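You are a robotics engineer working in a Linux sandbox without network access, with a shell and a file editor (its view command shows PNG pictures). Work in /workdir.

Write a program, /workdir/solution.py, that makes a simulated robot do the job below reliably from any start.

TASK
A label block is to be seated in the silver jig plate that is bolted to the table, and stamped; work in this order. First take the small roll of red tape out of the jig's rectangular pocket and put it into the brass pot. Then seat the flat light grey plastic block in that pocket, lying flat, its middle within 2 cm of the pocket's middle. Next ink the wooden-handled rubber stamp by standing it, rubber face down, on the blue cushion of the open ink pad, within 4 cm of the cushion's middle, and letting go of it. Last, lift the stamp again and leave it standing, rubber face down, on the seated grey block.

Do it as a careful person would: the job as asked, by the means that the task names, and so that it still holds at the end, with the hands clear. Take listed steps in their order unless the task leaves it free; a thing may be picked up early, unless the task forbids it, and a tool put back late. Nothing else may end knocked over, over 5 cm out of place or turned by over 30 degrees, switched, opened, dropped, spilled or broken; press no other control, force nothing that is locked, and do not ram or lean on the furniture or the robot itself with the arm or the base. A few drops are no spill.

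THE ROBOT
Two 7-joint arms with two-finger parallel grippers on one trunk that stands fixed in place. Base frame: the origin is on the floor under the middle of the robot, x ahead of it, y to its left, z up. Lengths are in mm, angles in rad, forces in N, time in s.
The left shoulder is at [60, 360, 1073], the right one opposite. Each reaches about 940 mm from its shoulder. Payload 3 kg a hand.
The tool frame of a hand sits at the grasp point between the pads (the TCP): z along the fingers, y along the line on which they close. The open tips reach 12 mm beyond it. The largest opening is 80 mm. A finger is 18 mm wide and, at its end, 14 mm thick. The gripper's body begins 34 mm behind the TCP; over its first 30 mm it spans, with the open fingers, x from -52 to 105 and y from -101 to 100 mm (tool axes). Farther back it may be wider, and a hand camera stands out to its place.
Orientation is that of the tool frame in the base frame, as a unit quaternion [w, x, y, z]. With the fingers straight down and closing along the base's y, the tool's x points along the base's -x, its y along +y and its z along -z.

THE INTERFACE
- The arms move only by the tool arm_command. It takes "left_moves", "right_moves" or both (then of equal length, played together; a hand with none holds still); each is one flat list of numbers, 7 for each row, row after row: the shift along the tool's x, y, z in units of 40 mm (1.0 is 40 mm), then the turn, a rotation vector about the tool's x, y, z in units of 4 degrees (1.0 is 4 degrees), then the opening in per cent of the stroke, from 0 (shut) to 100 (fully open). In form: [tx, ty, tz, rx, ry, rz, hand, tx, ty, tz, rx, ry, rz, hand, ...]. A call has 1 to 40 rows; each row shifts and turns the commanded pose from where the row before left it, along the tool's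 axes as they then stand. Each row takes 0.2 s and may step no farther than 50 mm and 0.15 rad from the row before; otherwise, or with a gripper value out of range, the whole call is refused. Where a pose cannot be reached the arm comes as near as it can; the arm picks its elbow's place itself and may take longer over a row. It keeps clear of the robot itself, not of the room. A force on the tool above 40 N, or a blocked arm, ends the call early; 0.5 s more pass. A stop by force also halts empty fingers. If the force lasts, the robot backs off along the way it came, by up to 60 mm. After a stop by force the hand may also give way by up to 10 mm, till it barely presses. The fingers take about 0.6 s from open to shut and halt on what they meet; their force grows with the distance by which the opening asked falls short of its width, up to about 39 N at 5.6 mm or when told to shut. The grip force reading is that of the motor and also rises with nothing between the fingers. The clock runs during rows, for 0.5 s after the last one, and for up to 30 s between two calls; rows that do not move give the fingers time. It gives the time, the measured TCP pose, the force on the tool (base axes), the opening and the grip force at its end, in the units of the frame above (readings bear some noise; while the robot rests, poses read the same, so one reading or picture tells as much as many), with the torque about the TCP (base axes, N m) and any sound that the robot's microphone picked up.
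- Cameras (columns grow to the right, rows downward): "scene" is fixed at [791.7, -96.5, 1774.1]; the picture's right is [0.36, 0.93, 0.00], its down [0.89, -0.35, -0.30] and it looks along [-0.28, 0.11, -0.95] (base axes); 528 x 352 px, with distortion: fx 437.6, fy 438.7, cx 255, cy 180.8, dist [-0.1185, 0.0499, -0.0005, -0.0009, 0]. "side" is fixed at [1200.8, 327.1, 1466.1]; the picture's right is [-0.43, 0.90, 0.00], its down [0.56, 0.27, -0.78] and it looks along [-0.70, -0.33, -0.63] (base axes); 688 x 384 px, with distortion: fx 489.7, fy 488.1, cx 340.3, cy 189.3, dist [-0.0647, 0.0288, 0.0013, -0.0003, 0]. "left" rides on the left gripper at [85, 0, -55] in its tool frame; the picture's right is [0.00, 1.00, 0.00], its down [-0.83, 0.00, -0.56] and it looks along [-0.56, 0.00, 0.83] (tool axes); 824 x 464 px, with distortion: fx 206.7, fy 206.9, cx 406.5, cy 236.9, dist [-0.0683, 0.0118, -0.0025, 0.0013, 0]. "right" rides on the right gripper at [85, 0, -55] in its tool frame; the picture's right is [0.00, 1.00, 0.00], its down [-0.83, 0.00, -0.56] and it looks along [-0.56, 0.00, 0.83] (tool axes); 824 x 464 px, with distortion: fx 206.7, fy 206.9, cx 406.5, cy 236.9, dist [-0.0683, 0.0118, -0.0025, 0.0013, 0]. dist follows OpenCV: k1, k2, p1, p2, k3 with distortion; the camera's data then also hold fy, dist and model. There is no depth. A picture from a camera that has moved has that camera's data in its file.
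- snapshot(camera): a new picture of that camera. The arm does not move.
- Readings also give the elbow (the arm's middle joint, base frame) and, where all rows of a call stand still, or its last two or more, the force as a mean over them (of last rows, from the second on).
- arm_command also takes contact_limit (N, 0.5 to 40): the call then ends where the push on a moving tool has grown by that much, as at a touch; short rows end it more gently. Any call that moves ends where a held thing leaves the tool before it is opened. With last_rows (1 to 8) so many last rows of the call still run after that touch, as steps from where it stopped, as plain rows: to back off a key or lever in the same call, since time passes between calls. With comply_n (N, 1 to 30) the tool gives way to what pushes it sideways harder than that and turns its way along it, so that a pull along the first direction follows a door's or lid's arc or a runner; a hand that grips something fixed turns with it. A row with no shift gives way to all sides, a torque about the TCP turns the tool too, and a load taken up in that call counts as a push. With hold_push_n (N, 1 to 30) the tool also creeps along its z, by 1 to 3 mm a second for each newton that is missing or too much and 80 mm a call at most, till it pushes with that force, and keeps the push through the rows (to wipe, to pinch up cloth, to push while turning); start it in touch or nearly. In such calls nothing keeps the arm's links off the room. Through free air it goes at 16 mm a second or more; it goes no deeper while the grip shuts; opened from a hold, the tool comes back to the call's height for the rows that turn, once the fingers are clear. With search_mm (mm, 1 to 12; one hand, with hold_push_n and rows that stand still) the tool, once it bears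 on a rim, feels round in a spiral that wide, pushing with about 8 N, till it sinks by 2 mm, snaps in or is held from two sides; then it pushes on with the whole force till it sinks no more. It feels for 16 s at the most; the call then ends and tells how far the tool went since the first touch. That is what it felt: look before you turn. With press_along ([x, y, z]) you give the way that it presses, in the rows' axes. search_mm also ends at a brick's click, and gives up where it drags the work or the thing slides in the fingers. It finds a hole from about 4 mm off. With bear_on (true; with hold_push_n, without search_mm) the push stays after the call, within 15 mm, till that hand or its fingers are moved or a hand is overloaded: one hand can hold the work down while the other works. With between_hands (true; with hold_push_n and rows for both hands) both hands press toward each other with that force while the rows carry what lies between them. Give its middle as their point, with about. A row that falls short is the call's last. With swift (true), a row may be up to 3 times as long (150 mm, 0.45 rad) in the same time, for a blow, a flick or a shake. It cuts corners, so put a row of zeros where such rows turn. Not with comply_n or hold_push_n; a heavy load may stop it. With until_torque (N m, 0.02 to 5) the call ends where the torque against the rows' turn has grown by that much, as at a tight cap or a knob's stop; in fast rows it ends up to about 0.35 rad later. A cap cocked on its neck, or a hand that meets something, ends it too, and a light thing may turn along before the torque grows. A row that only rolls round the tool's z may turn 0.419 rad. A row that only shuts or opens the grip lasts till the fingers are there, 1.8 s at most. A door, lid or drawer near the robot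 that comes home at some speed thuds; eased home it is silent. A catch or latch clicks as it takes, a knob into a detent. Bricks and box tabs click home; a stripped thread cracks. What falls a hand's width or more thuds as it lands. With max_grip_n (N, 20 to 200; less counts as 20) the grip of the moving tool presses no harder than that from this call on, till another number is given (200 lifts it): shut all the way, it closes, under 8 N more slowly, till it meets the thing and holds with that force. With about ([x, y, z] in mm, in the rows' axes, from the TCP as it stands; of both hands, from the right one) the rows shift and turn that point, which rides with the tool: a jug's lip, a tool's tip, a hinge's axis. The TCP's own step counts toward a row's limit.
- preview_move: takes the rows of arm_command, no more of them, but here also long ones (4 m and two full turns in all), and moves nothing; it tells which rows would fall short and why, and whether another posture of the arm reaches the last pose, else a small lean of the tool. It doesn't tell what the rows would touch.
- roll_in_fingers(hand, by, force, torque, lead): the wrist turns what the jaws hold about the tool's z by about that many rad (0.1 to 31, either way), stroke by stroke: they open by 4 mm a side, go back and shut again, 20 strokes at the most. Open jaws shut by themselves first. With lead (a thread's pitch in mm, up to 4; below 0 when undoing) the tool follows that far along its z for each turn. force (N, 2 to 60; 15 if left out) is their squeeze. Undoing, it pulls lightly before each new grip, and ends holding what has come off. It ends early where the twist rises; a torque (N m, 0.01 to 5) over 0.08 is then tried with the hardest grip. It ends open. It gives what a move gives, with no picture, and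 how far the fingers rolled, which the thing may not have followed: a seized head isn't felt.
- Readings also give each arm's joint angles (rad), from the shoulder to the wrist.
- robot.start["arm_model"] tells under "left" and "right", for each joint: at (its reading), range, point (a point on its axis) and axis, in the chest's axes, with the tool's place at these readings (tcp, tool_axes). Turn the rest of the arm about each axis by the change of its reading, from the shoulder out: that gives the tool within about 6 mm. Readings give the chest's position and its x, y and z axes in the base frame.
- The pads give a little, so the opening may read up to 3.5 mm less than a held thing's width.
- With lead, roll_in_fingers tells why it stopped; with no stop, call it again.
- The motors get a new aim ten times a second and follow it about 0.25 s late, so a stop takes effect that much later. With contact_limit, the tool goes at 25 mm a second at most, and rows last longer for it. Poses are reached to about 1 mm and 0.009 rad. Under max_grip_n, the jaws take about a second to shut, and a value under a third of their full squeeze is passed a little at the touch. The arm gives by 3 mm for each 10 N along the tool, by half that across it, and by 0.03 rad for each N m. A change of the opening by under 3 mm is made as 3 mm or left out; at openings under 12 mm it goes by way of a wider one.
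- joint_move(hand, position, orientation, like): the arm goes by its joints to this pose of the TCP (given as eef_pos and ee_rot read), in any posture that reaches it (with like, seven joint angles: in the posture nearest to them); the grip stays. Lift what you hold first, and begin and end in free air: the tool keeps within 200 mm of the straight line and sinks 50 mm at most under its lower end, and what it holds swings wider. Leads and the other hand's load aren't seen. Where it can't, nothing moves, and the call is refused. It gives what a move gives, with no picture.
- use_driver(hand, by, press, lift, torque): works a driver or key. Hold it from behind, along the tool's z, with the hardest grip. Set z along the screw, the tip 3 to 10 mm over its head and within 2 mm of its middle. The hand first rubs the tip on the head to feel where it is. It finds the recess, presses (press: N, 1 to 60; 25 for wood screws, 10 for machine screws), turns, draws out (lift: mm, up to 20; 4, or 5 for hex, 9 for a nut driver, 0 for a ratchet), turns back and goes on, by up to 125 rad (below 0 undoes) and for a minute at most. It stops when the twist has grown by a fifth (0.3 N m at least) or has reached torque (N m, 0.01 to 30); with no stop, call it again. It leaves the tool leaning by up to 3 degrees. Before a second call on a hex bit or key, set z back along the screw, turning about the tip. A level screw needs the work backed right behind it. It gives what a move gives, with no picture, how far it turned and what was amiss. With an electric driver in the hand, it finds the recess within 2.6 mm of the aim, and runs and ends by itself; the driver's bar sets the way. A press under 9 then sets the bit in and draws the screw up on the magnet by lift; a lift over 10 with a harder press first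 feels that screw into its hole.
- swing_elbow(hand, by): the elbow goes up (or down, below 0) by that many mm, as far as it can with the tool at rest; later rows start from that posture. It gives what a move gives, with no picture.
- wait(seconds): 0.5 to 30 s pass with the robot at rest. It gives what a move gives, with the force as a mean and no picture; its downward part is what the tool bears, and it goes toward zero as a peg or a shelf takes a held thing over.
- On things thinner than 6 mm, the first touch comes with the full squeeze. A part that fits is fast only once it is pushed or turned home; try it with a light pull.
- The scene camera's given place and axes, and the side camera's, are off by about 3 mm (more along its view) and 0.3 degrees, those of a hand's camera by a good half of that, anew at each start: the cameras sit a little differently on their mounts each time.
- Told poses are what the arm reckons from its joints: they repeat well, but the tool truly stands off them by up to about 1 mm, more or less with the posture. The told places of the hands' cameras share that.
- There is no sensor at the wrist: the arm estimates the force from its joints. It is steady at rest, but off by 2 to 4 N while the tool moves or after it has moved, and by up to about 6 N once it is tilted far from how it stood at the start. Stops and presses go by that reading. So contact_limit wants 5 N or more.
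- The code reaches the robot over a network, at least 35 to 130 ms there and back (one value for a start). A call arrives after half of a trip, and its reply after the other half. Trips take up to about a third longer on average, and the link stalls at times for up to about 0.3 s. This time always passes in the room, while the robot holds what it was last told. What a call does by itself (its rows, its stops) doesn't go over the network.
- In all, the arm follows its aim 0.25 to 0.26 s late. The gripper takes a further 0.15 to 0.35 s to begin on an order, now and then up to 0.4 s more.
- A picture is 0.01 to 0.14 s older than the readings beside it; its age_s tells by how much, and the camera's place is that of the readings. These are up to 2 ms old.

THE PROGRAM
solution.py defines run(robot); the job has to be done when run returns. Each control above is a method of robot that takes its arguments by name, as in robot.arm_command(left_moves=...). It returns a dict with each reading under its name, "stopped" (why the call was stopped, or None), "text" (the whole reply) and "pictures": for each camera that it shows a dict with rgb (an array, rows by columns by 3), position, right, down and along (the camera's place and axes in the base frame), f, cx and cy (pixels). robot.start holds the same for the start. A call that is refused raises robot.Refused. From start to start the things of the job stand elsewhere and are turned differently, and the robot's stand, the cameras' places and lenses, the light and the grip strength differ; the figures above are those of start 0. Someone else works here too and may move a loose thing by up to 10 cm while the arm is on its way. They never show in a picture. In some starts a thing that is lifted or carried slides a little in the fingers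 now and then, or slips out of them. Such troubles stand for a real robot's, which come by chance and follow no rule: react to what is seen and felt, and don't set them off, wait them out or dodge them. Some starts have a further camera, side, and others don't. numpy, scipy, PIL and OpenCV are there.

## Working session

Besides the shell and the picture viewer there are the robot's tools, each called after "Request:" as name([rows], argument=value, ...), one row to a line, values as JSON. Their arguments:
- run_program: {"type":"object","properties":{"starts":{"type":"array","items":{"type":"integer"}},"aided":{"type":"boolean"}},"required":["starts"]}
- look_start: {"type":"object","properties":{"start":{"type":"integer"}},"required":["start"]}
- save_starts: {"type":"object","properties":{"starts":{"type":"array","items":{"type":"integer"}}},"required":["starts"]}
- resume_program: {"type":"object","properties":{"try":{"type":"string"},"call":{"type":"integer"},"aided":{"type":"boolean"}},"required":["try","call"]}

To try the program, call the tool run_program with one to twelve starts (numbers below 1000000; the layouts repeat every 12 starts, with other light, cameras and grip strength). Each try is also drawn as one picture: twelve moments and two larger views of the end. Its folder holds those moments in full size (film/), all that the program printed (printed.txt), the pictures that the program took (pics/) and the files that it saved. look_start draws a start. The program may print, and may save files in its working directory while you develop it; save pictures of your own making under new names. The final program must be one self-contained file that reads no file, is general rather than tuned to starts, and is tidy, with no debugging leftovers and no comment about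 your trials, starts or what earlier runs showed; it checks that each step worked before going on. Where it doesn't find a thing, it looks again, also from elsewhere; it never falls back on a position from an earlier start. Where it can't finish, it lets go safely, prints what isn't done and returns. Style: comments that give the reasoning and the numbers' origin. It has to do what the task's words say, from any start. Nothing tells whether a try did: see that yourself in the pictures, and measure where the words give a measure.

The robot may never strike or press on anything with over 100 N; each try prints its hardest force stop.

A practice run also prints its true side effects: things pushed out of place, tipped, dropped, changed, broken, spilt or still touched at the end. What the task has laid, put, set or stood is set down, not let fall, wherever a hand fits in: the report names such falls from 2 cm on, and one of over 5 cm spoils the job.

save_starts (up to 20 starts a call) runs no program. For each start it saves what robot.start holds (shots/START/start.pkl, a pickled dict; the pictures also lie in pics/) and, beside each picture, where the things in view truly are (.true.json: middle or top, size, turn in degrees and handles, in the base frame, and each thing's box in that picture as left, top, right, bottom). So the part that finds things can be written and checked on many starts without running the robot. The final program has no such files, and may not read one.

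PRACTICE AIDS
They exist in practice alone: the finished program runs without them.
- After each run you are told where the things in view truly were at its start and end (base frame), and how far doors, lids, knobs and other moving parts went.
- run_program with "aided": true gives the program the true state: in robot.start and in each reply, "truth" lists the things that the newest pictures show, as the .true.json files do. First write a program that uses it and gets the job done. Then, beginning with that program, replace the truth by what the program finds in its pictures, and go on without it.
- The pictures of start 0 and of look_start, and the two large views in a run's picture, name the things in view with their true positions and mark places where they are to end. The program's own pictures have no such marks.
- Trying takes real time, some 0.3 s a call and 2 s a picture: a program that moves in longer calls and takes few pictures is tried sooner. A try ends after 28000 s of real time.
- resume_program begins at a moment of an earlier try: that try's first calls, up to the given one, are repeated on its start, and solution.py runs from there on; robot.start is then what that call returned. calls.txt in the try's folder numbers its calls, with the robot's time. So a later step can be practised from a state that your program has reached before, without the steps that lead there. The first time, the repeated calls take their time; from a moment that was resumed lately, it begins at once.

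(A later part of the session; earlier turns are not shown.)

```bash
cd /workdir && cat src/a_head.py src/b_vision.py
```

```text
"""Tape into the pot, block into the jig, ink the stamp, stand it on the block.

Lengths are in mm and angles in degrees, in the robot's base frame.  The sizes
of the things were measured on pictures of them and by touching them; where
they stand is found anew in the pictures, and again before each grip.
"""
import contextlib
import functools
import itertools
import math

import cv2
import numpy as np
from scipy.ndimage import binary_fill_holes
from scipy.optimize import minimize
from scipy.spatial.transform import Rotation

UP = np.array([0.0, 0.0, 1.0])
TABLE = 780.0                    # the bench top above the floor
TALLEST = 145.0                  # the spindle, the tallest thing on it, is 138 high
JIG = (170.0, 125.0, 15.0)       # length, width, height of the rim
POCKET = (124.0, 84.0, 10.0)     # length, width, height of the floor
BLOCK = (120.0, 80.0, 12.0)
CUSHION = (96.0, 58.0, 14.0)
PAD = (110.0, 144.0, 16.0)       # the open case: the lid lies beside the cushion
TAPE_RADIUS, TAPE_WIDTH = 31.0, 19.0
POT_RADIUS, POT_HEIGHT, POT_FLOOR = 42.0, 80.0, 4.0
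KNOB = 62.0                      # the middle of the stamp's knob above its rubber


def turn(axis, angle):
    c, s = math.cos(math.radians(angle)), math.sin(math.radians(angle))
    return np.array({'x': ((1, 0, 0), (0, c, -s), (0, s, c)),
                     'y': ((c, 0, s), (0, 1, 0), (-s, 0, c)),
                     'z': ((c, -s, 0), (s, c, 0), (0, 0, 1))}[axis])


def heading(angle):
    return np.array([np.cos(np.radians(angle)), np.sin(np.radians(angle)), 0.0])


def bearing(vector):
    return math.degrees(math.atan2(vector[1], vector[0]))


def wrap(angle, period=360.0):
    return (angle + period / 2) % period - period / 2


def apart(a, b):
    """Distance on the level."""
    return float(np.hypot(a[0] - b[0], a[1] - b[1]))


def lattice(xs, ys, zs):
    return np.array(list(itertools.product(xs, ys, zs)), float)


def box(length, width, low, high, y=0.0):
    return lattice((-length / 2, length / 2), (y - width / 2, y + width / 2), (low, high))


def lathe(*rings):
    """A convex body of revolution, from (radius, height) pairs."""
    return np.array([radius * heading(angle) + z * UP
                     for radius, z in rings for angle in range(0, 360, 15)])


# Each shape is a list of convex parts.  The origin is in the middle of the
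# underside, except for the tape, which has it in its centre.  What is carried
# has its points so close together that no other thing fits between them.
SHAPES = {
    'tape': [lathe((TAPE_RADIUS, -TAPE_WIDTH / 2), (TAPE_RADIUS, TAPE_WIDTH / 2))],
    'pot': [lathe((33.5, 0), (POT_RADIUS, POT_HEIGHT))],
    'stamp': [box(62, 32, 0, 17), lathe((6.5, 16), (6.5, 34)),
              lathe((6.5, 34), (13.5, 53), (15.5, 60), (12, 71), (2, 76))],
    'pad': [box(PAD[0], PAD[1], 0, PAD[2], y=36.5)],
    'block': [lattice(np.linspace(-0.5, 0.5, 7) * BLOCK[0], np.linspace(-0.5, 0.5, 5) * BLOCK[1], (0, BLOCK[2]))],
    'jig': [box(JIG[0], JIG[1], 0, JIG[2])],
}
# What the cameras pick out of the flat things is their upper face alone.
FACES = {**SHAPES,
         'stamp': [box(60, 29, 12, 16), *SHAPES['stamp'][1:]],
         'pad': [box(CUSHION[0], CUSHION[1], CUSHION[2], CUSHION[2])],
         'block': [box(BLOCK[0], BLOCK[1], BLOCK[2], BLOCK[2])],
         'jig': [box(JIG[0], JIG[1], JIG[2], JIG[2])]}
# These may show the thing's colour or not: one side of the stamp bears a grey label.
FRINGES = {'stamp': [box(61, 31, 4, 16)]}


class Thing:
    """A thing at a pose.  `doubt` is how far off that pose may be."""

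    def __init__(self, name, at, axes, doubt=0.0):
        self.name, self.at, self.axes, self.doubt = name, np.array(at, float), axes, doubt

    @property
    def yaw(self):
        return bearing(self.axes[:, 0])

    @property
    def upright(self):
        return abs(self.axes[2, 2]) > 0.9

    def parts(self, shapes=SHAPES):
        return [part @ self.axes.T + self.at for part in shapes.get(self.name, ())]

    def local(self, point):
        return (np.asarray(point) - self.at) @ self.axes

    def covers(self, point, size, margin=0.0):
        x, y, _ = self.local([point[0], point[1], self.at[2]])
        return abs(x) < size[0] / 2 + margin and abs(y) < size[1] / 2 + margin


class Setback(Exception):
    """A step did not go as planned; the job goes on from a fresh look."""


# ---------------------------------------------------------------- pictures

def disc(radius):
    size = 2 * max(int(round(radius)), 1) + 1
    return cv2.getStructuringElement(cv2.MORPH_ELLIPSE, (size, size))


def opened(mask, radius):
    return cv2.morphologyEx(mask.astype(np.uint8), cv2.MORPH_OPEN, disc(radius)) > 0


def closed(mask, radius):
    return cv2.morphologyEx(mask.astype(np.uint8), cv2.MORPH_CLOSE, disc(radius)) > 0


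def grown(mask, radius):
    return cv2.dilate(mask.astype(np.uint8), disc(radius)) > 0


def paint(shape, outlines):
    """A mask of the convex hulls of sets of pixel positions."""
    mask = np.zeros(shape, np.uint8)
    for points in outlines:
        hull = cv2.convexHull(np.round(np.clip(points, -4000, 4000) * 16).astype(np.int32))
        cv2.fillConvexPoly(mask, hull, 1, cv2.LINE_8, 4)
    return mask


class View:
    """A picture without its lens distortion, sorted into colours."""

    BORDER = 30  # straightening pushes the picture's corners outward

    def __init__(self, picture, own_parts=()):
        self.at = np.array(picture['position'], float)
        self.axes = np.array([picture[key] for key in ('right', 'down', 'along')], float)
        lens = np.array([[picture['f'], 0, picture['cx']],
                         [0, picture.get('fy', picture['f']), picture['cy']], [0, 0, 1]])
        self.lens = lens + [[0, 0, self.BORDER], [0, 0, self.BORDER], [0, 0, 0]]
        raw = np.asarray(picture['rgb'], np.float32)
        self.shape = tuple(side + 2 * self.BORDER for side in raw.shape[:2])
        maps = cv2.initUndistortRectifyMap(lens, np.array(picture.get('dist', [0.0] * 5)), None,
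                                           self.lens, self.shape[::-1], cv2.CV_32FC1)
        rgb = cv2.remap(raw, *maps, cv2.INTER_LINEAR, borderMode=cv2.BORDER_REPLICATE)
        self.seen = cv2.remap(np.ones(raw.shape[:2], np.uint8), *maps, cv2.INTER_NEAREST) > 0
        self.sort_colours(cv2.GaussianBlur(rgb, (0, 0), 0.6))
        if len(own_parts):
            self.seen &= ~grown(self.outline(own_parts), 3)

    def sort_colours(self, rgb):
        """Colours are logs of red and blue over green, which shading leaves alone."""
        log = np.log(rgb + 4)
        red, blue = log[..., 0] - log[..., 1], log[..., 2] - log[..., 1]
        self.light = rgb[..., 1]
        clipped = rgb.max(axis=2) > 249
        # The floor and the robot are grey, so the commonest bright colour is the cast.
        bright = self.seen & (self.light > 70) & ~clipped
        cast = np.array([0.04, -0.06])
        for radius in (0.12, 0.08, 0.05, 0.04):
            near = bright & (np.hypot(red - cast[0], blue - cast[1]) < radius)
            if near.any():
                cast = np.array([np.median(red[near]), np.median(blue[near])])
        red, yellow = red - cast[0], cast[1] - blue
        self.table = (red > 0.07) & (red < 0.42) & (yellow < 0.8 * red)
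        self.grey = (np.hypot(red, yellow) < 0.09) | (rgb.min(axis=2) > 215)
        # Blur spreads the tape's strong red over a dark ground: its outline is where that has halved.
        excess = rgb[..., 0] - rgb[..., 1]
        self.colour = {
            'tape': (red > 0.42) & (yellow < 0.5 * red) & (excess > 0.5 * cv2.dilate(excess, disc(3))),
            'pot': (yellow > 0.35) & (red > 0.1 * yellow) & (red < 0.42 * yellow),
            'stamp': (yellow > 0.18) & (red > 0.42 * yellow) & (red < 1.1 * yellow),
            'pad': (yellow < -0.2) & (red < -0.08),
        }

    def depth(self, points):
        return (points - self.at) @ self.axes[2]

    def project(self, points):
        local = (points - self.at) @ self.axes.T @ self.lens.T
        return local[..., :2] / np.maximum(local[..., 2:], 1.0)

    def at_height(self, pixel, z):
        """Where the ray through a pixel meets a level, or None."""
        ray = np.linalg.solve(self.lens, [pixel[0], pixel[1], 1.0]) @ self.axes
        run = (z - self.at[2]) / ray[2]
        return self.at + run * ray if run > 0 else None

    def sample(self, image, points):
        """The image's values where a grid of points appears, 0 outside."""
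        pixels = self.project(points).astype(np.float32)
        pixels[self.depth(points) < 5] = -9
        return cv2.remap(image.astype(np.float32), pixels, None, cv2.INTER_LINEAR)

    def outline(self, parts):
        return paint(self.shape, [self.project(part) for part in parts]) > 0

    def grain(self, point):
        """The width of one pixel on a level face at that point."""
        offset = point - self.at
        distance = np.linalg.norm(offset)
        slant = distance / max(abs(offset[2]), 1.0)
        return distance * np.sqrt(slant) / self.lens[0, 0]


def fit(view, weight, posed, units, size=160):
    """Move a shape till its outline holds the most weight.

    `posed` turns a vector of changes into a Thing, and `units` are the first
    steps.  The picture is enlarged to `size` pixels across the shape, so that
    the outline settles on fractions of a pixel.
    """
    pixels = view.project(np.vstack(posed(np.zeros(len(units))).parts(FACES)))
    low, high = pixels.min(axis=0), pixels.max(axis=0)
    span = max(high - low) + 4
    scale, corner = size / span, low - 0.4 * span
    width, height = np.ceil((high - low + 0.8 * span) * scale).astype(int)
    crop = cv2.warpAffine(weight, np.column_stack([np.eye(2), -corner]) * scale, (width, height))

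    def loss(steps):
        thing = posed(steps * units)
        face, fringe = [paint(crop.shape, [(view.project(part) - corner) * scale for part in parts])
                        for parts in (thing.parts(FACES), thing.parts(FRINGES))]
        return -float(np.dot(crop.ravel(), (face | fringe & (crop > 0)).ravel())) / scale ** 2

    steps = np.zeros(len(units))
    for stride in (1.0, 0.3):
        simplex = steps + np.vstack([np.zeros(len(units)), stride * np.eye(len(units))])
        best = minimize(loss, steps, method='Nelder-Mead', options={
            'initial_simplex': simplex, 'xatol': 0.02, 'fatol': np.inf, 'maxfev': 200})
        steps = best.x
    return posed(steps * units), -best.fun


def sliding(thing):
    """The poses of a thing that is shifted and turned on what it stands on."""
    def posed(change):
        axes = turn('z', change[2]) @ thing.axes if len(change) > 2 else thing.axes
        return Thing(thing.name, thing.at + [change[0], change[1], 0.0], axes)
    return posed


def centroid(mask):
    moments = cv2.moments(mask.astype(np.uint8), True)
    return np.array([moments['m10'], moments['m01']]) / max(moments['m00'], 1.0)


class Patch:
    """A patch of one thing's colour, to be explained by a pose of that thing."""

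    def __init__(self, view, name, mask):
        self.view, self.name = view, name
        hull = paint(view.shape, [np.argwhere(mask)[:, ::-1]]) > 0
        # Of a convex thing the bore, or what stands in or on it, counts too.
        self.mask = (hull if len(FACES[name]) == 1 else binary_fill_holes(mask)) & view.seen
        self.middle = centroid(self.mask)
        # Other coloured things may stand in front, so they count neither way; nor does the stamp's white label.
        others = np.any([opened(other, 2) for other in view.colour.values()], axis=0)
        self.clear = view.seen & (self.mask | ~others)
        self.open = self.clear & (self.mask | ~(hull & view.grey))
        self.weight = cv2.GaussianBlur((self.mask - 0.5).astype(np.float32) * self.open, (0, 0), 1.5)

    def overlap(self, thing):
        outline = (self.view.outline(thing.parts(FACES)) & self.open
                   | self.view.outline(thing.parts(FRINGES)) & self.mask)
        return (outline & self.mask).sum() / max((outline | self.mask).sum(), 1)

    def in_sight(self, thing):
        """The share of the thing's outline that is inside the picture and that nothing hides."""
        outline = self.view.outline(thing.parts(FACES))
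        pixels = self.view.project(np.vstack(thing.parts(FACES))).astype(np.float32)
        framed = paint(self.view.shape, [pixels]).sum() / max(cv2.contourArea(cv2.convexHull(pixels)), 1)
        return min(framed, 1.0) * (outline & self.clear).sum() / max(outline.sum(), 1)

    def explain(self, guesses, units):
        """Fit the two likeliest guesses; gives the better and its overlap with the patch."""
        def gain(thing):
            return self.weight[self.view.outline(thing.parts(FACES))].sum()
        fits = [fit(self.view, self.weight, sliding(guess), np.array(units))
                for guess in sorted(guesses, key=gain, reverse=True)[:2]]
        thing = max(fits, key=lambda found: found[1])[0]
        return thing, self.overlap(thing)


def patches(view, name, *also):
    """The masks of the larger patches of a thing's colour, the largest first."""
    mask = np.any([view.colour[key] for key in (name, *also)], axis=0) & view.seen
    if name == 'stamp':  # the tape's core and the pot's fringe have the colour of wood
        mask &= ~closed(opened(view.colour['tape'], 1), 8) & ~grown(opened(view.colour['pot'], 2), 2)
    mask = opened(mask, 1)
    count, labels, stats, _ = cv2.connectedComponentsWithStats(grown(mask, 2).astype(np.uint8))
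    for label in 1 + np.argsort(-stats[1:, cv2.CC_STAT_AREA])[:12]:
        patch = mask & (labels == label)
        if patch.sum() >= 30:
            yield patch


def fit_plate(view, guess):
    """Settle the jig's or the block's upper face on its bright outline.

    The weight is brightness less its local mean, so only outlines count and
    a bright neighbour or the floor behind doesn't draw the face away.
    """
    for blur in (6.0, 2.0):  # mm: first to catch the outline, then to be exact
        inside = view.outline(guess.parts(FACES)) & view.seen
        around = grown(inside, 20) & view.table & view.seen
        if inside.sum() < 50 or around.sum() < 50:
            return None
        dark, pale = np.median(view.light[around]), np.percentile(view.light[inside], 35)
        level = np.clip((view.light - dark) / max(pale - dark, 20.0), 0, 1)
        seen = view.seen.astype(np.float32)
        sigma = max(blur * view.lens[0, 0] / view.depth(guess.at), 1.0)
        fine, broad = [cv2.GaussianBlur(level * seen, (0, 0), s) / (cv2.GaussianBlur(seen, (0, 0), s) + 1e-3)
                       for s in (0.5 * sigma, 1.5 * sigma)]
        guess, _ = fit(view, (fine - broad) * seen, sliding(guess), np.array([blur, blur, blur / 2]), 360)
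    return guess
```

```bash
cd /workdir && cat src/c_bench.py
```

```text
# ---------------------------------------------------------------- the bench

# In the order in which they are looked for: the later ones may rest on the earlier.
NAMES = ('pad', 'jig', 'block', 'pot', 'tape', 'stamp')
WORK_RADIUS = 1100.0  # neither arm gets farther from the robot's middle
SHIFT = 130.0         # the other worker may move a thing by 100 mm, and pictures err
CELL = 5.0            # the maps' cells
MARGIN = 9.0          # the hand's least clearance: a picture's error and the maps' coarseness
TIGHT = 1.0           # the same where nothing else works; a brush then ends the move, by touch
# The maps cover all that the arms can reach, to either side.
CORNER = np.array([-500.0, -1300.0])
GRID = np.stack(np.meshgrid(np.arange(CORNER[0], 1200, CELL), np.arange(CORNER[1], 1300, CELL),
                            [0.0], indexing='ij'), axis=-1)[:, :, 0]


def cells(points):
    """Map positions of points, as (column, row) like the pixels of a picture."""
    return ((np.asarray(points)[..., :2] - CORNER) / CELL)[..., ::-1]


def on_map(chart, points):
    index = np.round(cells(points)).astype(int)
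    return chart[np.clip(index[..., 1], 0, chart.shape[0] - 1),
                 np.clip(index[..., 0], 0, chart.shape[1] - 1)]


def footprint(parts):
    return paint(GRID.shape[:2], [cells(part) for part in parts]) > 0


def inset(mask):
    """For each cell of a mask, the distance to the nearest cell outside it."""
    return cv2.distanceTransform(mask.astype(np.uint8), cv2.DIST_L2, 5) * CELL


class Bench:
    """What is known of the bench and of the things on it."""

    def __init__(self):
        self.things = {}
        self.top = self.inside = self.bare = None
        self.fixtures = []              # (height, distance map) of all that isn't a known thing
        self.edge = self.inward = None  # a point of the front edge, and the way in from it
        self.margin = MARGIN

    # -- the top and its front edge

    @staticmethod
    def stretch(views):
        """The points of the largest stretch of the top's red-brown colour."""
        coloured = np.any([view.sample(view.table & view.seen, GRID + TABLE * UP) > 0.5
                           for view in views], axis=0)
        bare = opened(coloured, 2)
        count, labels, stats, _ = cv2.connectedComponentsWithStats(grown(bare, 8).astype(np.uint8))
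        if count < 2:
            raise Setback('the bench is not in sight')
        return GRID[bare & (labels == 1 + np.argmax(stats[1:, cv2.CC_STAT_AREA]))]

    def find_top(self, scene, others=()):
        """The top is the rectangle round that stretch.  Its front edge is taken from the scene
        camera, which is over the bench: from before it one also sees its front, in the same colour."""
        points = self.stretch([scene])
        nearest = points[np.argmin(np.linalg.norm(points, axis=1))]

        def straightness(angle):  # how much of the top lies along its front if that is the way in
            depth = points @ heading(angle)
            return np.sum(depth < np.percentile(depth, 0.1) + 15)

        self.inward = max(bearing(nearest) + np.arange(-45, 45, 0.5), key=straightness)
        frame = turn('z', self.inward)
        low, high = np.percentile(points @ frame, (0.05, 99.95), axis=0)
        self.edge = frame @ [low[0], (low[1] + high[1]) / 2, TABLE]
        self.fit_edge(scene, self.edge, (high[1] - low[1]) / 2, 25.0)
        frame = turn('z', self.inward)
        low, high = np.percentile(self.stretch([scene, *others]) @ frame, (0.05, 99.95), axis=0)
        low[0] = self.edge @ frame[:, 0]
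        self.top = footprint([(box(*(high - low)[:2], 0, 0) + (low + high) / 2) @ frame.T])
        self.inside = inset(self.top)

    def fit_edge(self, view, near, span, slack):
        """Fit the front edge to where the top's colour ends; says whether it was seen."""
        inward, left = heading(self.inward), heading(self.inward + 90)
        foot = self.edge + left * ((near - self.edge) @ left)
        along, across = np.arange(-span, span, 4.0), np.arange(-slack, slack, 0.5)
        grid = foot + along[:, None, None] * left + across[None, :, None] * inward
        colour = view.sample(view.table, grid)
        # The best place for a step from 0 to 1 in each line across the edge.
        step = np.argmin(np.cumsum(colour - 0.5, axis=1), axis=1)
        good = ((view.sample(view.seen, grid).min(axis=1) > 0.5)
                & (colour[:, :8].mean(axis=1) < 0.2) & (colour[:, -8:].mean(axis=1) > 0.8))
        if good.sum() < 20:
            return False
        points = np.column_stack([along, across[step]])[good].astype(np.float32)
        dx, dy, x, y = cv2.fitLine(points, cv2.DIST_WELSCH, 1.5, 0.001, 0.001).ravel()
        self.edge = foot + x * left + y * inward
        self.inward -= np.degrees(np.arctan(dy / dx))
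        return True

    def from_edge(self, point):
        return float((point - self.edge) @ heading(self.inward))

    # -- the things

    def tape_in_pot(self):
        tape, pot = self.things.get('tape'), self.things.get('pot')
        return bool(tape and pot and apart(tape.at, pot.at) < POT_RADIUS)

    def support(self, name, point):
        """The height of what a thing at that place would rest on."""
        height = TABLE
        jig, pad, block, pot = (self.things.get(key) for key in ('jig', 'pad', 'block', 'pot'))
        if jig and jig.covers(point, JIG):
            height += POCKET[2] if jig.covers(point, POCKET) else JIG[2]
        if pad and pad.covers(point, CUSHION):
            height = TABLE + CUSHION[2]
        if block and name != 'block' and block.covers(point, BLOCK):
            height = block.at[2] + BLOCK[2]
        if pot and name == 'tape' and apart(pot.at, point) < POT_RADIUS:
            height = TABLE + POT_FLOOR
        return height

    def settle(self, patch, thing):
        """Shift a guess till its outline is centred on the patch, resting on what is under it."""
        view, body = patch.view, np.vstack(SHAPES[thing.name]) @ thing.axes.T
        middle = (body.min(axis=0) + body.max(axis=0)) / 2
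        for _ in range(3):  # the place tells the support, and the support the place
            floor = TABLE if thing.name in ('pot', 'pad') else self.support(thing.name, thing.at + middle)
            thing.at[2] = floor - body[:, 2].min()
            outline = view.outline(thing.parts(FACES)) & patch.open
            seen, meant = [view.at_height(pixel, thing.at[2] + middle[2]) for pixel in (patch.middle, centroid(outline))]
            if outline.any() and seen is not None and meant is not None:
                thing.at += seen - meant
        return thing

    def guesses(self, patch, posture, yaws):
        """Poses of a thing in one posture whose outlines sit on the patch and are about its size."""
        name, face = patch.name, np.vstack(FACES[patch.name]) @ posture.T
        middle = (face.min(axis=0) + face.max(axis=0)) / 2
        point = patch.view.at_height(patch.middle, TABLE + middle[2] - min(face[:, 2].min(), 0.0))
        if point is None or np.hypot(*point[:2]) > WORK_RADIUS or not on_map(grown(self.top, 6), point):
            return []
        guesses = [Thing(name, point - turn('z', yaw) @ middle, turn('z', yaw) @ posture) for yaw in yaws]
        sizes = [(patch.view.outline(guess.parts(FACES)) & patch.open).sum() for guess in guesses]
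        if not 0.4 * min(sizes) < patch.mask.sum() < 2.5 * max(sizes):
            return []
        return [self.settle(patch, guess) for guess in guesses]

    def plausible(self, thing, within):
        """On the bench, not too far from where it was, and not the pot's side, which mirrors wood and red."""
        middle, known, pot = np.vstack(thing.parts(FACES)).mean(axis=0), self.things.get(thing.name), self.things.get('pot')
        return (on_map(self.top, middle) and (not known or apart(thing.at, known.at) < within)
                and (thing.name != 'stamp' or not pot or apart(middle, pot.at) > POT_RADIUS))

    def find_coloured(self, view, name, least, within):
        """The tape, pot, stamp or pad, if a pose of it overlaps a patch by at least that share."""
        level, half_turn, full_turn = np.eye(3), range(0, 180, 20), range(0, 360, 20)
        postures = {'pot': [(level, [0])], 'pad': [(level, half_turn)],
                    'tape': [(level, [0]), (turn('x', 90), half_turn)],
                    # Fallen, it lies on a long side or leans on an end and the knob.
                    'stamp': [(level, half_turn), (turn('x', 91), full_turn),
                              (turn('y', 109), full_turn)]}[name]
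        known = self.things.get(name)
        best, best_overlap = None, least
        # The tape in the pot hides much of the brass, so the two make one patch.
        for mask in patches(view, name, *['tape'] * (name == 'pot' and self.tape_in_pot())):
            patch = Patch(view, name, mask)
            if name == 'tape' and self.in_pot(patch):
                return Thing(name, self.things['pot'].at + (POT_FLOOR + TAPE_RADIUS) * UP, turn('x', 90))
            for posture, yaws in postures:
                guesses = best_overlap < 0.88 and self.guesses(patch, posture, yaws)
                if not guesses:
                    continue
                thing, overlap = patch.explain(guesses, (6.0, 6.0, 10.0) if len(yaws) > 1 else (6.0, 6.0))
                # From afar two postures can look alike: a change of posture has to be plain.
                if thing.upright != (known.upright if known else True):
                    overlap -= 0.08
                if overlap > best_overlap and patch.in_sight(thing) > least - 0.1 and self.plausible(thing, within):
                    best, best_overlap = thing, overlap
        if best and name == 'pad':
            best = max(best, Thing(name, best.at, turn('z', 180) @ best.axes), key=lambda pad: self.lid_fits(view, pad))
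        return best

    def lid_fits(self, view, pad):
        """The pad's lid is on the side where the bench is hidden, and stays there once that is known."""
        if 'pad' in self.things:
            return -abs(wrap(pad.yaw - self.things['pad'].yaw))
        lid = np.array([(x, y, 5) for x in range(-45, 50, 10) for y in range(45, 105, 10)]) @ pad.axes.T + pad.at
        return np.mean(view.sample(~view.table & ~view.colour['pot'], lid[None]) * on_map(self.top, lid))

    def in_pot(self, patch):
        """Whether the patch shows within the pot's mouth, and fills some of it."""
        pot = self.things.get('pot')
        if not pot or patch.view.depth(pot.at) < 50:
            return False
        mouth = patch.view.outline([lathe((POT_RADIUS + 3, POT_HEIGHT)) + pot.at])
        return (patch.mask & mouth).sum() > max(0.9 * patch.mask.sum(), 0.04 * mouth.sum())

    def find_plate(self, view, name):
        """The jig or the block: a pale grey rectangle of its size with the bench around it."""
        length, width, height = JIG if name == 'jig' else BLOCK
        level = GRID + (TABLE + height) * UP
        seen = (view.sample(view.seen, level) > 0.5) & self.top
        table = (view.sample(view.table, level) > 0.5) & seen
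        if table.sum() < 200:
            return None
        # Against the bench nearby the plates are twice as bright or more; glare and the pad's lid less.
        light = view.sample(view.light, level)
        total, count = [cv2.blur(values * table, (51, 51)) for values in (light, np.ones_like(light))]
        bright = light * count > 1.5 * total
        pale, table = bright & (view.sample(view.grey, level) > 0.5), table & ~bright
        others = [part for key, thing in self.things.items()
                  if key != name and key in ('jig', 'pad') for part in thing.parts()]
        seen &= ~footprint(others) & ~grown(view.sample(view.colour['tape'], level) > 0.5, 1)
        charts = [(np.where(pale, 1.0, -1.0 * table) * seen).astype(np.float32),
                  (table & seen).astype(np.float32), seen.astype(np.float32)]
        best, best_score = None, 0.0
        for yaw in range(0, 180, 6):
            face, rim = [paint((53, 53), [cells(box(length + more, width + more, 0, 0) @ turn('z', yaw).T
                                                + np.append(CORNER + 26 * CELL, 0))]).astype(np.float32)
                         for more in (-5, 25)]
            rim -= face
            filled, framed, face_seen, rim_seen = [cv2.filter2D(charts[index], -1, kernel / kernel.sum())
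                                                   for index, kernel in ((0, face), (1, rim), (2, face), (2, rim))]
            # A third of it may be hidden or overhang; what shows has to be right.
            score = (filled + 0.7 * framed) * ((face_seen > 0.55) & (filled > 0.85 * face_seen) & (framed > 0.42 * rim_seen))
            cell = np.unravel_index(np.argmax(score), score.shape)
            if score[cell] > best_score:
                best, best_score = Thing(name, GRID[cell] + TABLE * UP, turn('z', yaw)), score[cell]
        return best and fit_plate(view, best)

    def block_in_place(self, view):
        """Whether the block hides the bench where it is thought to lie, but for a rim of 4 mm."""
        block = self.things['block']
        face = lattice(*[np.linspace(-0.5, 0.5, 15) * (side - 8) for side in BLOCK[:2]], [BLOCK[2]]) @ block.axes.T + block.at
        return view.sample(view.table & view.seen, face[None]).sum() < 0.05 * view.sample(view.seen, face[None]).sum()

    def find_on_jig(self, view):
        """The block on the jig, grey on grey, seen from straight above: the rectangle of its size
        with the most edges along its sides and the fewest within.  The empty pocket looks much
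        the same, so only a touch tells that the block is there."""
        jig, best, best_score = self.things['jig'], None, -np.inf
        span = np.arange(-150.0, 151.0)  # a millimetre apart, midway between its heights when seated and not
        square = np.stack(np.meshgrid(span, span, [BLOCK[2] + (POCKET[2] + JIG[2]) / 2], indexing='ij'), axis=-1)[:, :, 0]
        sides = [np.full((int(across) + 1, int(along) - 8), -3 / across / along, np.float32)
                 for across, along in (BLOCK[:2], BLOCK[1::-1])]
        for kernel in sides:
            kernel[:5] = kernel[-5:] = 0
            kernel[[0, -1]] = 0.5 / kernel.shape[1]
        over_jig = np.abs(span) < 70
        for yaw in jig.yaw + np.arange(0, 180, 1.5):
            grid = square @ turn('z', yaw).T + jig.at
            shade = cv2.GaussianBlur(view.sample(np.log(view.light + 4), grid), (0, 0), 0.8)
            # A faint edge counts nearly as much as a stark one, such as the jig's own outline.
            along, across = [np.tanh(np.abs(slope) / 0.015) for slope in np.gradient(shade)]
            score = cv2.filter2D(along, -1, sides[0]) + cv2.filter2D(across, -1, sides[1].T)
            score[~np.outer(over_jig, over_jig)] = -np.inf
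            cell = np.unravel_index(np.argmax(score), score.shape)
            if score[cell] > best_score:
                best, best_score = Thing('block', (*grid[cell][:2], TABLE + JIG[2]), turn('z', yaw), 5.0), score[cell]
        return best

    def update(self, view, wanted, others=(), within=SHIFT):
        """Take in what a picture shows near where things were; gives those of the wanted that it doesn't.

        The others are seen in passing, often aslant or half hidden, so they
        count only where the picture is good and they have plainly moved.
        """
        missing = []
        for name in (name for name in NAMES if name in wanted or name in others):
            least, reach = (0.65, within) if name in wanted else (0.8, SHIFT)
            if name in ('jig', 'block'):
                thing = self.find_plate(view, name)
            else:
                thing = self.find_coloured(view, name, least, reach)
            if not thing or not self.plausible(thing, reach):
                missing += [name] * (name in wanted)
                continue
            thing.doubt = 2 + 4 * view.grain(thing.at)
            known = self.things.get(name)
            moved = not known or apart(thing.at, known.at) > thing.doubt + known.doubt
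            if name in wanted:  # a coarse sight that agrees with a fine one doesn't replace it
                take = moved or thing.upright != known.upright or thing.doubt < max(known.doubt, 10)
            else:
                take = known and moved and thing.upright == known.upright and thing.doubt < 15
            if take:
                if name == 'pot' and self.tape_in_pot():  # what is in it has gone along
                    self.things['tape'].at[:2] = thing.at[:2]
                self.things[name] = thing
        return missing

    # -- what is in the way

    def chart_fixtures(self, views, shoulders):
        """Heights of what else stands on the bench.

        A place is free from that height up at which a camera sees the bench
        or a known thing through it.  Stretches under 45 mm wide that hide the
        bench (ports, scratches, the cord) are flat.
        """
        known = [part for thing in self.things.values() for part in thing.parts()]
        clear = [(view, (view.table | grown(view.outline(known), 3)) & view.seen) for view in views]
        self.fixtures, standing = [], self.inside > 20
        for height in (45.0, 70.0, 95.0, 120.0):
            free = np.any([view.sample(mask, GRID + (TABLE + height) * UP) > 0.5 for view, mask in clear], axis=0)
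            standing = opened(standing & ~opened(free, 2), 4)
            self.fixtures.append((TABLE + min(height + 25, TALLEST), inset(~standing)))
        # Beside the bench nothing was measured, and a cabinet stands there: keep above 1080.
        beside = ((GRID - self.edge) @ heading(self.inward) > -110) & (inset(~self.top) > 140)
        self.fixtures.append((1080.0, inset(~beside)))
        # The robot itself: each arm's column, and the beam that they stand on.
        self.fixtures += [(1140.0, inset(~footprint([lathe((80, 0)) + shoulder]))) for shoulder in shoulders]
        self.fixtures.append((745.0, inset(~footprint([box(420, 1100, 0, 0)]))))
        self.bare = self.top & closed(views[0].sample(views[0].table & views[0].seen, GRID + TABLE * UP) > 0.5, 1)
        self.bare |= footprint(known) & self.top

    def obstacles(self, but=(), with_top=False):
        """The fixtures and all things but those named."""
        layers = self.fixtures + [(TABLE, inset(~self.top))] * with_top
        for name, thing in self.things.items():
            if name not in but:
                layers += [(part[:, 2].max(), inset(~footprint([part]))) for part in thing.parts()]
        return Obstacles(layers, self.margin)

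    def all_round(self):
        """What the forearm has to keep off.  It never comes as low as the tape."""
        return self.obstacles(but=['tape'], with_top=True)

    def free_spots(self, name):
        """(cost, place) of bare places, 25 mm apart, to set a thing down on.  It needs 39 mm around it, and
        is better off with more, since the map errs.  On a crowded bench the block's top will do for the tape."""
        others = [part for key, thing in self.things.items() if key != name for part in thing.parts()]
        room = np.minimum(inset(self.bare & ~footprint(others)), self.inside - 20)[::5, ::5]
        spots = [(3 * max(55 - more, 0), place + TABLE * UP) for more, place in zip(room[room > 39], GRID[::5, ::5][room > 39])]
        return spots + [(40.0, self.things['block'].at + BLOCK[2] * UP)] * (name == 'tape')


class Obstacles:
    """Upright prisms, each given by its height and a map of the distance to it."""

    def __init__(self, layers, margin):
        self.margin = margin
        self.heights = np.array([height for height, _ in layers])
        self.maps = np.stack([chart for _, chart in layers], axis=-1)

    def clearance(self, points):
        above = np.maximum(points[:, 2:] - self.heights, 0)
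        return float(np.hypot(on_map(self.maps, points), above).min())

    def lift(self, points, margin):
        """By how much the points must rise to pass over all that is within the margin."""
        needed = self.heights + margin - points[:, 2:]
        return np.max(needed, where=on_map(self.maps, points) < margin, initial=-np.inf)
```

```bash
cd /workdir && cat src/d_arm.py
```

```text
# ---------------------------------------------------------------- the arms
# A hand's pose is (x, y, z, yaw, pitch, roll).  With all angles 0 the fingers
# point down and the camera is on the side toward -x.  Pitch leans the fingers
# about their closing line, above 0 with the camera under; roll tips that line.

FINGERS_DOWN = np.diag([-1.0, 1.0, -1.0])
STROKE, TIP = 80.0, 12.0
CAMERA = np.array([85.0, 0.0, -55.0])


def pose_at(point, yaw, pitch=0.0, roll=0.0):
    return np.array([*point, yaw, pitch, roll], float)


def axes_of(pose):
    return turn('z', pose[3]) @ turn('y', -pose[4]) @ turn('x', -pose[5]) @ FINGERS_DOWN


def pose_of(point, axes):
    lean = axes @ FINGERS_DOWN
    return pose_at(point, bearing(lean[:, 0]), bearing((np.hypot(*lean[:2, 0]), lean[2, 0])),
                   -bearing((lean[2, 2], lean[2, 1])))


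def shifted(pose, offset):
    return pose + [*offset, 0, 0, 0]


def placed(points, pose):
    return points @ axes_of(pose).T + pose[:3]


def between(start, end, step, angle):
    """Poses from start (left out) to end, no more than a step and an angle apart."""
    change = end - start
    count = int(np.ceil(max(np.linalg.norm(change[:3]) / step, np.linalg.norm(change[3:]) / angle, 1)))
    return [start + change * (index + 1) / count for index in range(count)]


def in_hand(thing, pose):
    axes = axes_of(pose)
    return Thing(thing.name, (thing.at - pose[:3]) @ axes, axes.T @ thing.axes)


def in_room(held, pose):
    return Thing(held.name, placed(held.at, pose), axes_of(pose) @ held.axes)


def hand_for(held, at, axes):
    """The hand's pose that brings what it holds to that place and attitude."""
    hand = axes @ held.axes.T
    return pose_of(at - hand @ held.at, hand)


def finger_parts(gap):
    """Both fingers in the tool's frame: 14 mm thick at the tip, 27 at the root."""
    return [np.vstack([lattice((-9, 9), side * (gap / 2 + np.array([0, 14])), [TIP]),
                       lattice((-13, 13), side * (gap / 2 + np.array([0, 27])), [-34])])
            for side in (-1, 1)]


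# The underside of the gripper, its box at the back, the camera, the flange's socket, and the wrist.
HAND = np.vstack([lattice((-28, 0, 28), np.linspace(-101, 101, 13), (-36, -66)),
                  lattice([-53], (-30, 0, 30), (-46, -76)),
                  lattice((55, 80, 103), (-22, 0, 22), (-54, -84)),
                  lattice((-28, 0, 28), (-92, -70, 70, 92), (-92, -115, -138)),
                  lathe((50, -105), (55, -140), (85, -175), (100, -215))])


@functools.lru_cache
def hand_points(gap):
    return np.vstack([HAND, *finger_parts(gap), *[(part[:4] + part[4:]) / 2 for part in finger_parts(gap)]])


class Chain:
    """The joints of one arm, from the robot's own model of it.

    The arm places its elbow by the least change of its joints at each step.
    Doing the same here foretells where its wrist and forearm will be.
    """

    THICKNESS = 58.0  # the radius of the forearm and the wrist

    def __init__(self, start, side):
        model, chest = start['arm_model'][side], np.array(start['chest axes'])
        self.points = np.vstack([model['point'], model['tcp']]) @ chest + start['chest position']
        self.axes = np.array(model['axis']) @ chest
        self.tool = (np.array(model['tool_axes']) @ chest).T
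        self.at = np.array(model['at'])
        self.low, self.high = np.array(model['range']).T
        # Half stretched with the fingers down: the elbow straight up, then swung out to either side.
        upright = np.array([0.0, 0.3, 0.0, 1.9, 0.0, np.pi - 2.2, (self.low[6] + self.high[6]) / 2])
        pose, self.stances = self.pose(upright), [upright]
        for swing in (0.6, -0.6, 1.2, -1.2):
            joints = upright
            for _ in range(6):
                joints = self.solve(joints + swing / 6 * np.array([1, 0, -1, 0, 0, 0, 0]), pose)
            self.stances.append(joints)

    def frames(self, joints):
        """The places of the seven joints and the TCP, the joints' axes, and the tool's."""
        turns = Rotation.from_rotvec(self.axes * (joints - self.at)[:, None]).as_matrix()
        turns = np.array(list(itertools.accumulate(turns, np.matmul)))
        links = np.einsum('nij,nj->ni', turns, np.diff(self.points, axis=0))
        return (np.cumsum([self.points[0], *links], axis=0),
                np.einsum('nij,nj->ni', turns, self.axes), turns[-1] @ self.tool)

    def pose(self, joints):
        points, _, tool = self.frames(joints)
        return pose_of(points[7], tool)

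    def clearance(self, joints, obstacles):
        """Of the forearm and the wrist, where the forearm bulges 70 mm along the sixth joint's axis."""
        points, axes, tool = self.frames(joints)
        forearm = np.linspace(points[5], points[3], 5)
        balls = np.vstack([forearm, forearm[:2] + 70 * axes[5], forearm[:2] - 70 * axes[5],
                           points[7] - 207 * tool[:, 2]])
        return obstacles.clearance(balls) - self.THICKNESS

    def solve(self, joints, pose):
        """Joint angles near these for a pose nearby, or None."""
        goal = axes_of(pose)
        for _ in range(6):
            points, axes, tool = self.frames(joints)
            error = np.append((pose[:3] - points[7]) / 1000, Rotation.from_matrix(goal @ tool.T).as_rotvec())
            if np.abs(error).max() < 0.002:
                return joints
            rates = np.hstack([np.cross(axes, points[7] - points[:7]) / 1000, axes])
            joints = joints + rates @ np.linalg.solve(rates.T @ rates + 1e-5 * np.eye(6), error)
        return None

    def follow(self, joints, poses, obstacles, spare=0.0):
        """The joint angles at the end of a path that begins at these; None if on the way a joint
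        comes to its stop or has to whip round, or a link comes too near to something.

        A plan keeps something to spare, so that it still holds from a slightly different posture.
        """
        room = min(8 + 8 * spare, self.clearance(joints, obstacles) - 3)
        low, high = self.low + 0.03 + 0.09 * spare, self.high - 0.03 - 0.09 * spare
        low, high = np.minimum(low, joints - 0.02), np.maximum(high, joints + 0.02)
        for start, end in zip(poses, poses[1:]):
            for pose in between(start, end, 40.0, 10.0):
                last, joints = joints, self.solve(joints, pose)
                if (joints is None or np.abs(joints - last).max() > 0.8 - 0.3 * spare
                        or (joints < low).any() or (joints > high).any() or self.clearance(joints, obstacles) < room):
                    return None
        return joints


class Arm:
    """One arm: its reach, its rows and its camera."""

    def __init__(self, robot, side):
        self.robot, self.side, self.reading = robot, side, robot.start
        self.sign = 1 if side == 'left' else -1
        self.chain = Chain(robot.start, side)
        self.shoulder = self.chain.points[0]
        self.opening = STROKE
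        self.held = None   # the thing in the fingers, in the tool's frame
        self.shunned = []  # poses that it has failed to get to
        self.mount = np.zeros(3)  # how far its camera sits from where it is said to, in the tool's frame

    @property
    def gap(self):
        return self.reading[self.side + '_finger_gap']

    @property
    def joints(self):
        return np.array(self.reading[self.side + '_joint angles'])

    @property
    def pose(self):
        w, x, y, z = self.reading[self.side + '_ee_rot']
        return self.wound(pose_of(self.reading[self.side + '_eef_pos'],
                                  Rotation.from_quat([x, y, z, w]).as_matrix()))

    # -- what it can do

    def twist(self, pose):
        """The last joint's turn from the middle of its range, which is 164 degrees each way."""
        return wrap(pose[3] - bearing(pose[:3] - self.shoulder) + 45 * self.sign)

    def wound(self, pose):
        """The same pose, its yaw counted so that no move passes the last joint's stop."""
        middle = bearing(pose[:3] - self.shoulder) - 45 * self.sign
        return pose_at(pose[:3], middle + self.twist(pose), *pose[4:])

    def wrist(self, pose):
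        """By the arm's model it lies 207 mm behind the TCP and 88 to the side, about toward the shoulder."""
        along = axes_of(pose)[:, 2]
        behind = pose[:3] - 207 * along
        side = self.shoulder - behind
        side -= along * (side @ along)
        return behind + 88 * side / np.linalg.norm(side)

    def slack(self, pose):
        """The reach to spare: the wrist gets from 230 to 719 mm from the shoulder."""
        distance = np.linalg.norm(self.wrist(pose) - self.shoulder)
        return min(719 - distance, distance - 230)

    def posture_for(self, poses, obstacles, spare=1.0):
        """Joint angles, aloft over the first of these poses, from which the arm gets
        down to it, through the others and up again.  Or None."""
        top = self.aloft(poses[0])
        turned = np.zeros(7)
        turned[0] = np.radians(bearing(top[:3] - self.shoulder)) * self.chain.axes[0, 2]
        turned[6] = np.radians(self.twist(top)) * self.sign
        for stance in self.chain.stances:
            start = pose_at(self.chain.pose(stance + turned)[:3], top[3])
            joints = self.chain.follow(stance + turned, [start, top], obstacles)
            if joints is not None and self.chain.follow(
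                    joints, [top, *poses, self.aloft(poses[-1])], obstacles, spare) is not None:
                return joints.tolist()
        return None

    def drift(self, path, obstacles):
        """How far the third joint, which swings the elbow out, is turned at the end of a path (rad)."""
        return abs(self.chain.follow(self.joints, [self.pose, *path], obstacles)[2])

    def aloft(self, pose):
        """A pose above this one, well within reach, from which a move by the joints is safe:
        it may sink 50 mm, the hand reaches 105 lower, and all on the bench is under 925."""
        offset = pose[:3] - 207 * axes_of(pose)[:, 2] - self.shoulder
        distance = np.hypot(*offset[:2])
        shift = (np.clip(distance, 380, 640) - distance) * heading(bearing(offset))
        return shifted(pose, shift + max(1090 - pose[2], 0) * UP)

    # -- moving

    def rows(self, poses, step, angle):
        rows, last = [], self.pose
        for target in poses:
            for pose in between(last, target, step, angle):
                axes = axes_of(last)
                spin = Rotation.from_matrix(axes.T @ axes_of(pose)).as_rotvec(degrees=True)
                rows.append([*((pose - last)[:3] @ axes / 40), *(spin / 4), 100 * self.opening / STROKE])
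                last = pose
        return rows

    def call(self, control, **arguments):
        try:
            return control(**arguments)
        except self.robot.Refused as refusal:
            raise Setback(f'the {self.side} arm refused: {refusal}') from refusal

    def fail(self, pose, reason):
        self.shunned.append(pose)
        raise Setback(f'the {self.side} arm does not get through: {reason}')

    def preview(self, path):
        """Ask the robot, which also knows its own body, before setting out."""
        rows = self.rows([*path[:-1:max(len(path) // 12, 1)], path[-1]], 300.0, 45.0)
        text = self.call(self.robot.preview_move, **{self.side + '_moves': np.ravel(rows).tolist()})['text']
        if 'fall short' in text:
            self.fail(path[-1], text)

    def send(self, rows, **options):
        """Play the rows; gives the reason if they were cut short."""
        for first in range(0, len(rows), 40):
            moves = {self.side + '_moves': np.ravel(rows[first:first + 40]).tolist()}
            self.reading = self.call(self.robot.arm_command, **moves, **options)
            if self.reading['stopped']:
                break
        stopped = self.reading['stopped']
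        if self.held and ('left the tool' in (stopped or '') or self.gap < 4):
            name, self.held = self.held.name, None
            raise Setback(f'the {name} slipped out of the fingers')
        return stopped

    def move(self, *poses, step=45.0, angle=7.0):
        """Go through the poses in free air."""
        stopped = self.send(self.rows(poses, step, angle))
        miss = self.pose - poses[-1]
        if stopped or np.linalg.norm(miss[:3]) > 8 or np.abs(wrap(miss[3:])).max() > 4:
            self.fail(poses[-1], stopped or 'it fell short')

    def feel(self, pose, force=6.0):
        """Go slowly toward a pose; says whether the hand touched something on the way."""
        stopped = self.send(self.rows([pose], 4.0, 2.0), contact_limit=force)
        if stopped and 'blocked' in stopped:
            self.fail(pose, stopped)
        return bool(stopped)

    def swing(self, pose, joints):
        """Go to a pose by the joints, into that posture."""
        x, y, z, w = Rotation.from_matrix(axes_of(pose)).as_quat().tolist()
        self.reading = self.call(self.robot.joint_move, hand=self.side, position=pose[:3].tolist(),
                                 orientation=[w, x, y, z], like=joints)
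        if self.reading['stopped']:
            self.fail(pose, self.reading['stopped'])

    def set_gap(self, opening):
        self.opening = opening
        self.send([[0.0] * 6 + [100 * opening / STROKE]])

    # -- looking

    def body(self):
        """Convex parts that take in the upper arm, the forearm and the hand."""
        points, ball = self.chain.frames(self.joints)[0], lathe((55, -55), (80, 0), (55, 55))
        behind = points[7] - 150 * axes_of(self.pose)[:, 2]
        return ([np.vstack([ball + start, ball + end]) for start, end in
                 ((points[0], points[3]), (points[3], points[5]), (points[5], behind))]
                + [placed(hand_points(round(self.gap)), self.pose)])

    def view(self):
        """A picture from the hand's camera, in which the hand itself counts as unseen."""
        picture = dict(self.robot.snapshot(camera=self.side)['pictures'][self.side])
        picture['position'] = picture['position'] + axes_of(self.pose) @ self.mount
        own = finger_parts(self.gap) + [lattice((-28, 15), (-101, 101), (-34, -50))]
        return View(picture, [placed(part, self.pose) for part in own])

    def calibrate(self):
        """The camera sits up to 5 mm off its told place.  Find that from the open fingers: each black
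        pad meets its pale finger 9.6 mm behind its face, along a side and then across its root."""
        corners = np.array([(9, 9.3, TIP), (9, 9.6, -3.7), (-9, 9.8, -3.7)]) + (0, self.gap / 2, 0)
        seam = np.vstack([np.linspace(start, end, 12)[2:-2] for start, end in zip(corners, corners[1:])])
        pale, black = [np.vstack([seam + (0, more, 0), (seam + (0, more, 0)) * (1, -1, 1)]) for more in (1, -1)]
        view, best = self.view(), np.zeros(3)
        for steps in (np.arange(-7.0, 7.5), np.arange(-1.0, 1.1, 0.2)):
            shifts = best + lattice(steps, steps, steps)
            outside, inside = [view.sample(view.light, placed(points - shifts[:, None], self.pose))
                               for points in (pale, black)]
            best = shifts[np.argmax((outside - inside).sum(axis=1))]
        self.mount += best

    def check_hold(self, view):
        """See how the tape or the stamp lies in the fingers now: between the flat
        pads it can slide two ways and turn about the closing line."""
        pose, held = self.pose, self.held
        expected = view.outline(in_room(held, pose).parts())
        masks = [mask for mask in patches(view, held.name) if (mask & expected).any()]
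        if not masks:
            return
        patch = Patch(view, held.name, max(masks, key=lambda mask: (mask & expected).sum()))

        def posed(change):
            out, aside, tilt = np.append(change, (0, 0))[:3]
            return in_room(Thing(held.name, turn('y', tilt) @ held.at + [aside, 0, out], turn('y', tilt) @ held.axes), pose)

        # Held by its faces the tape shows only its rim, which tells no more than how far it has slid out.
        by_faces = held.name == 'tape' and abs(held.axes[1, 2]) > 0.9
        thing, _ = fit(view, patch.weight, posed, np.array([3.0] if by_faces else [3.0, 3.0, 8.0]))
        # The grip is known to 2 mm, as well as this fit, so only a plainly better pose replaces it.
        # Glare can hide a part of the thing, so some of it has to show where it was not expected.
        stray = (patch.mask & ~grown(expected, 3)).sum() / patch.mask.sum()
        if stray > 0.005 and patch.overlap(thing) > max(patch.overlap(in_room(held, pose)) + 0.05, 0.87):
            self.held = in_hand(thing, pose)
```

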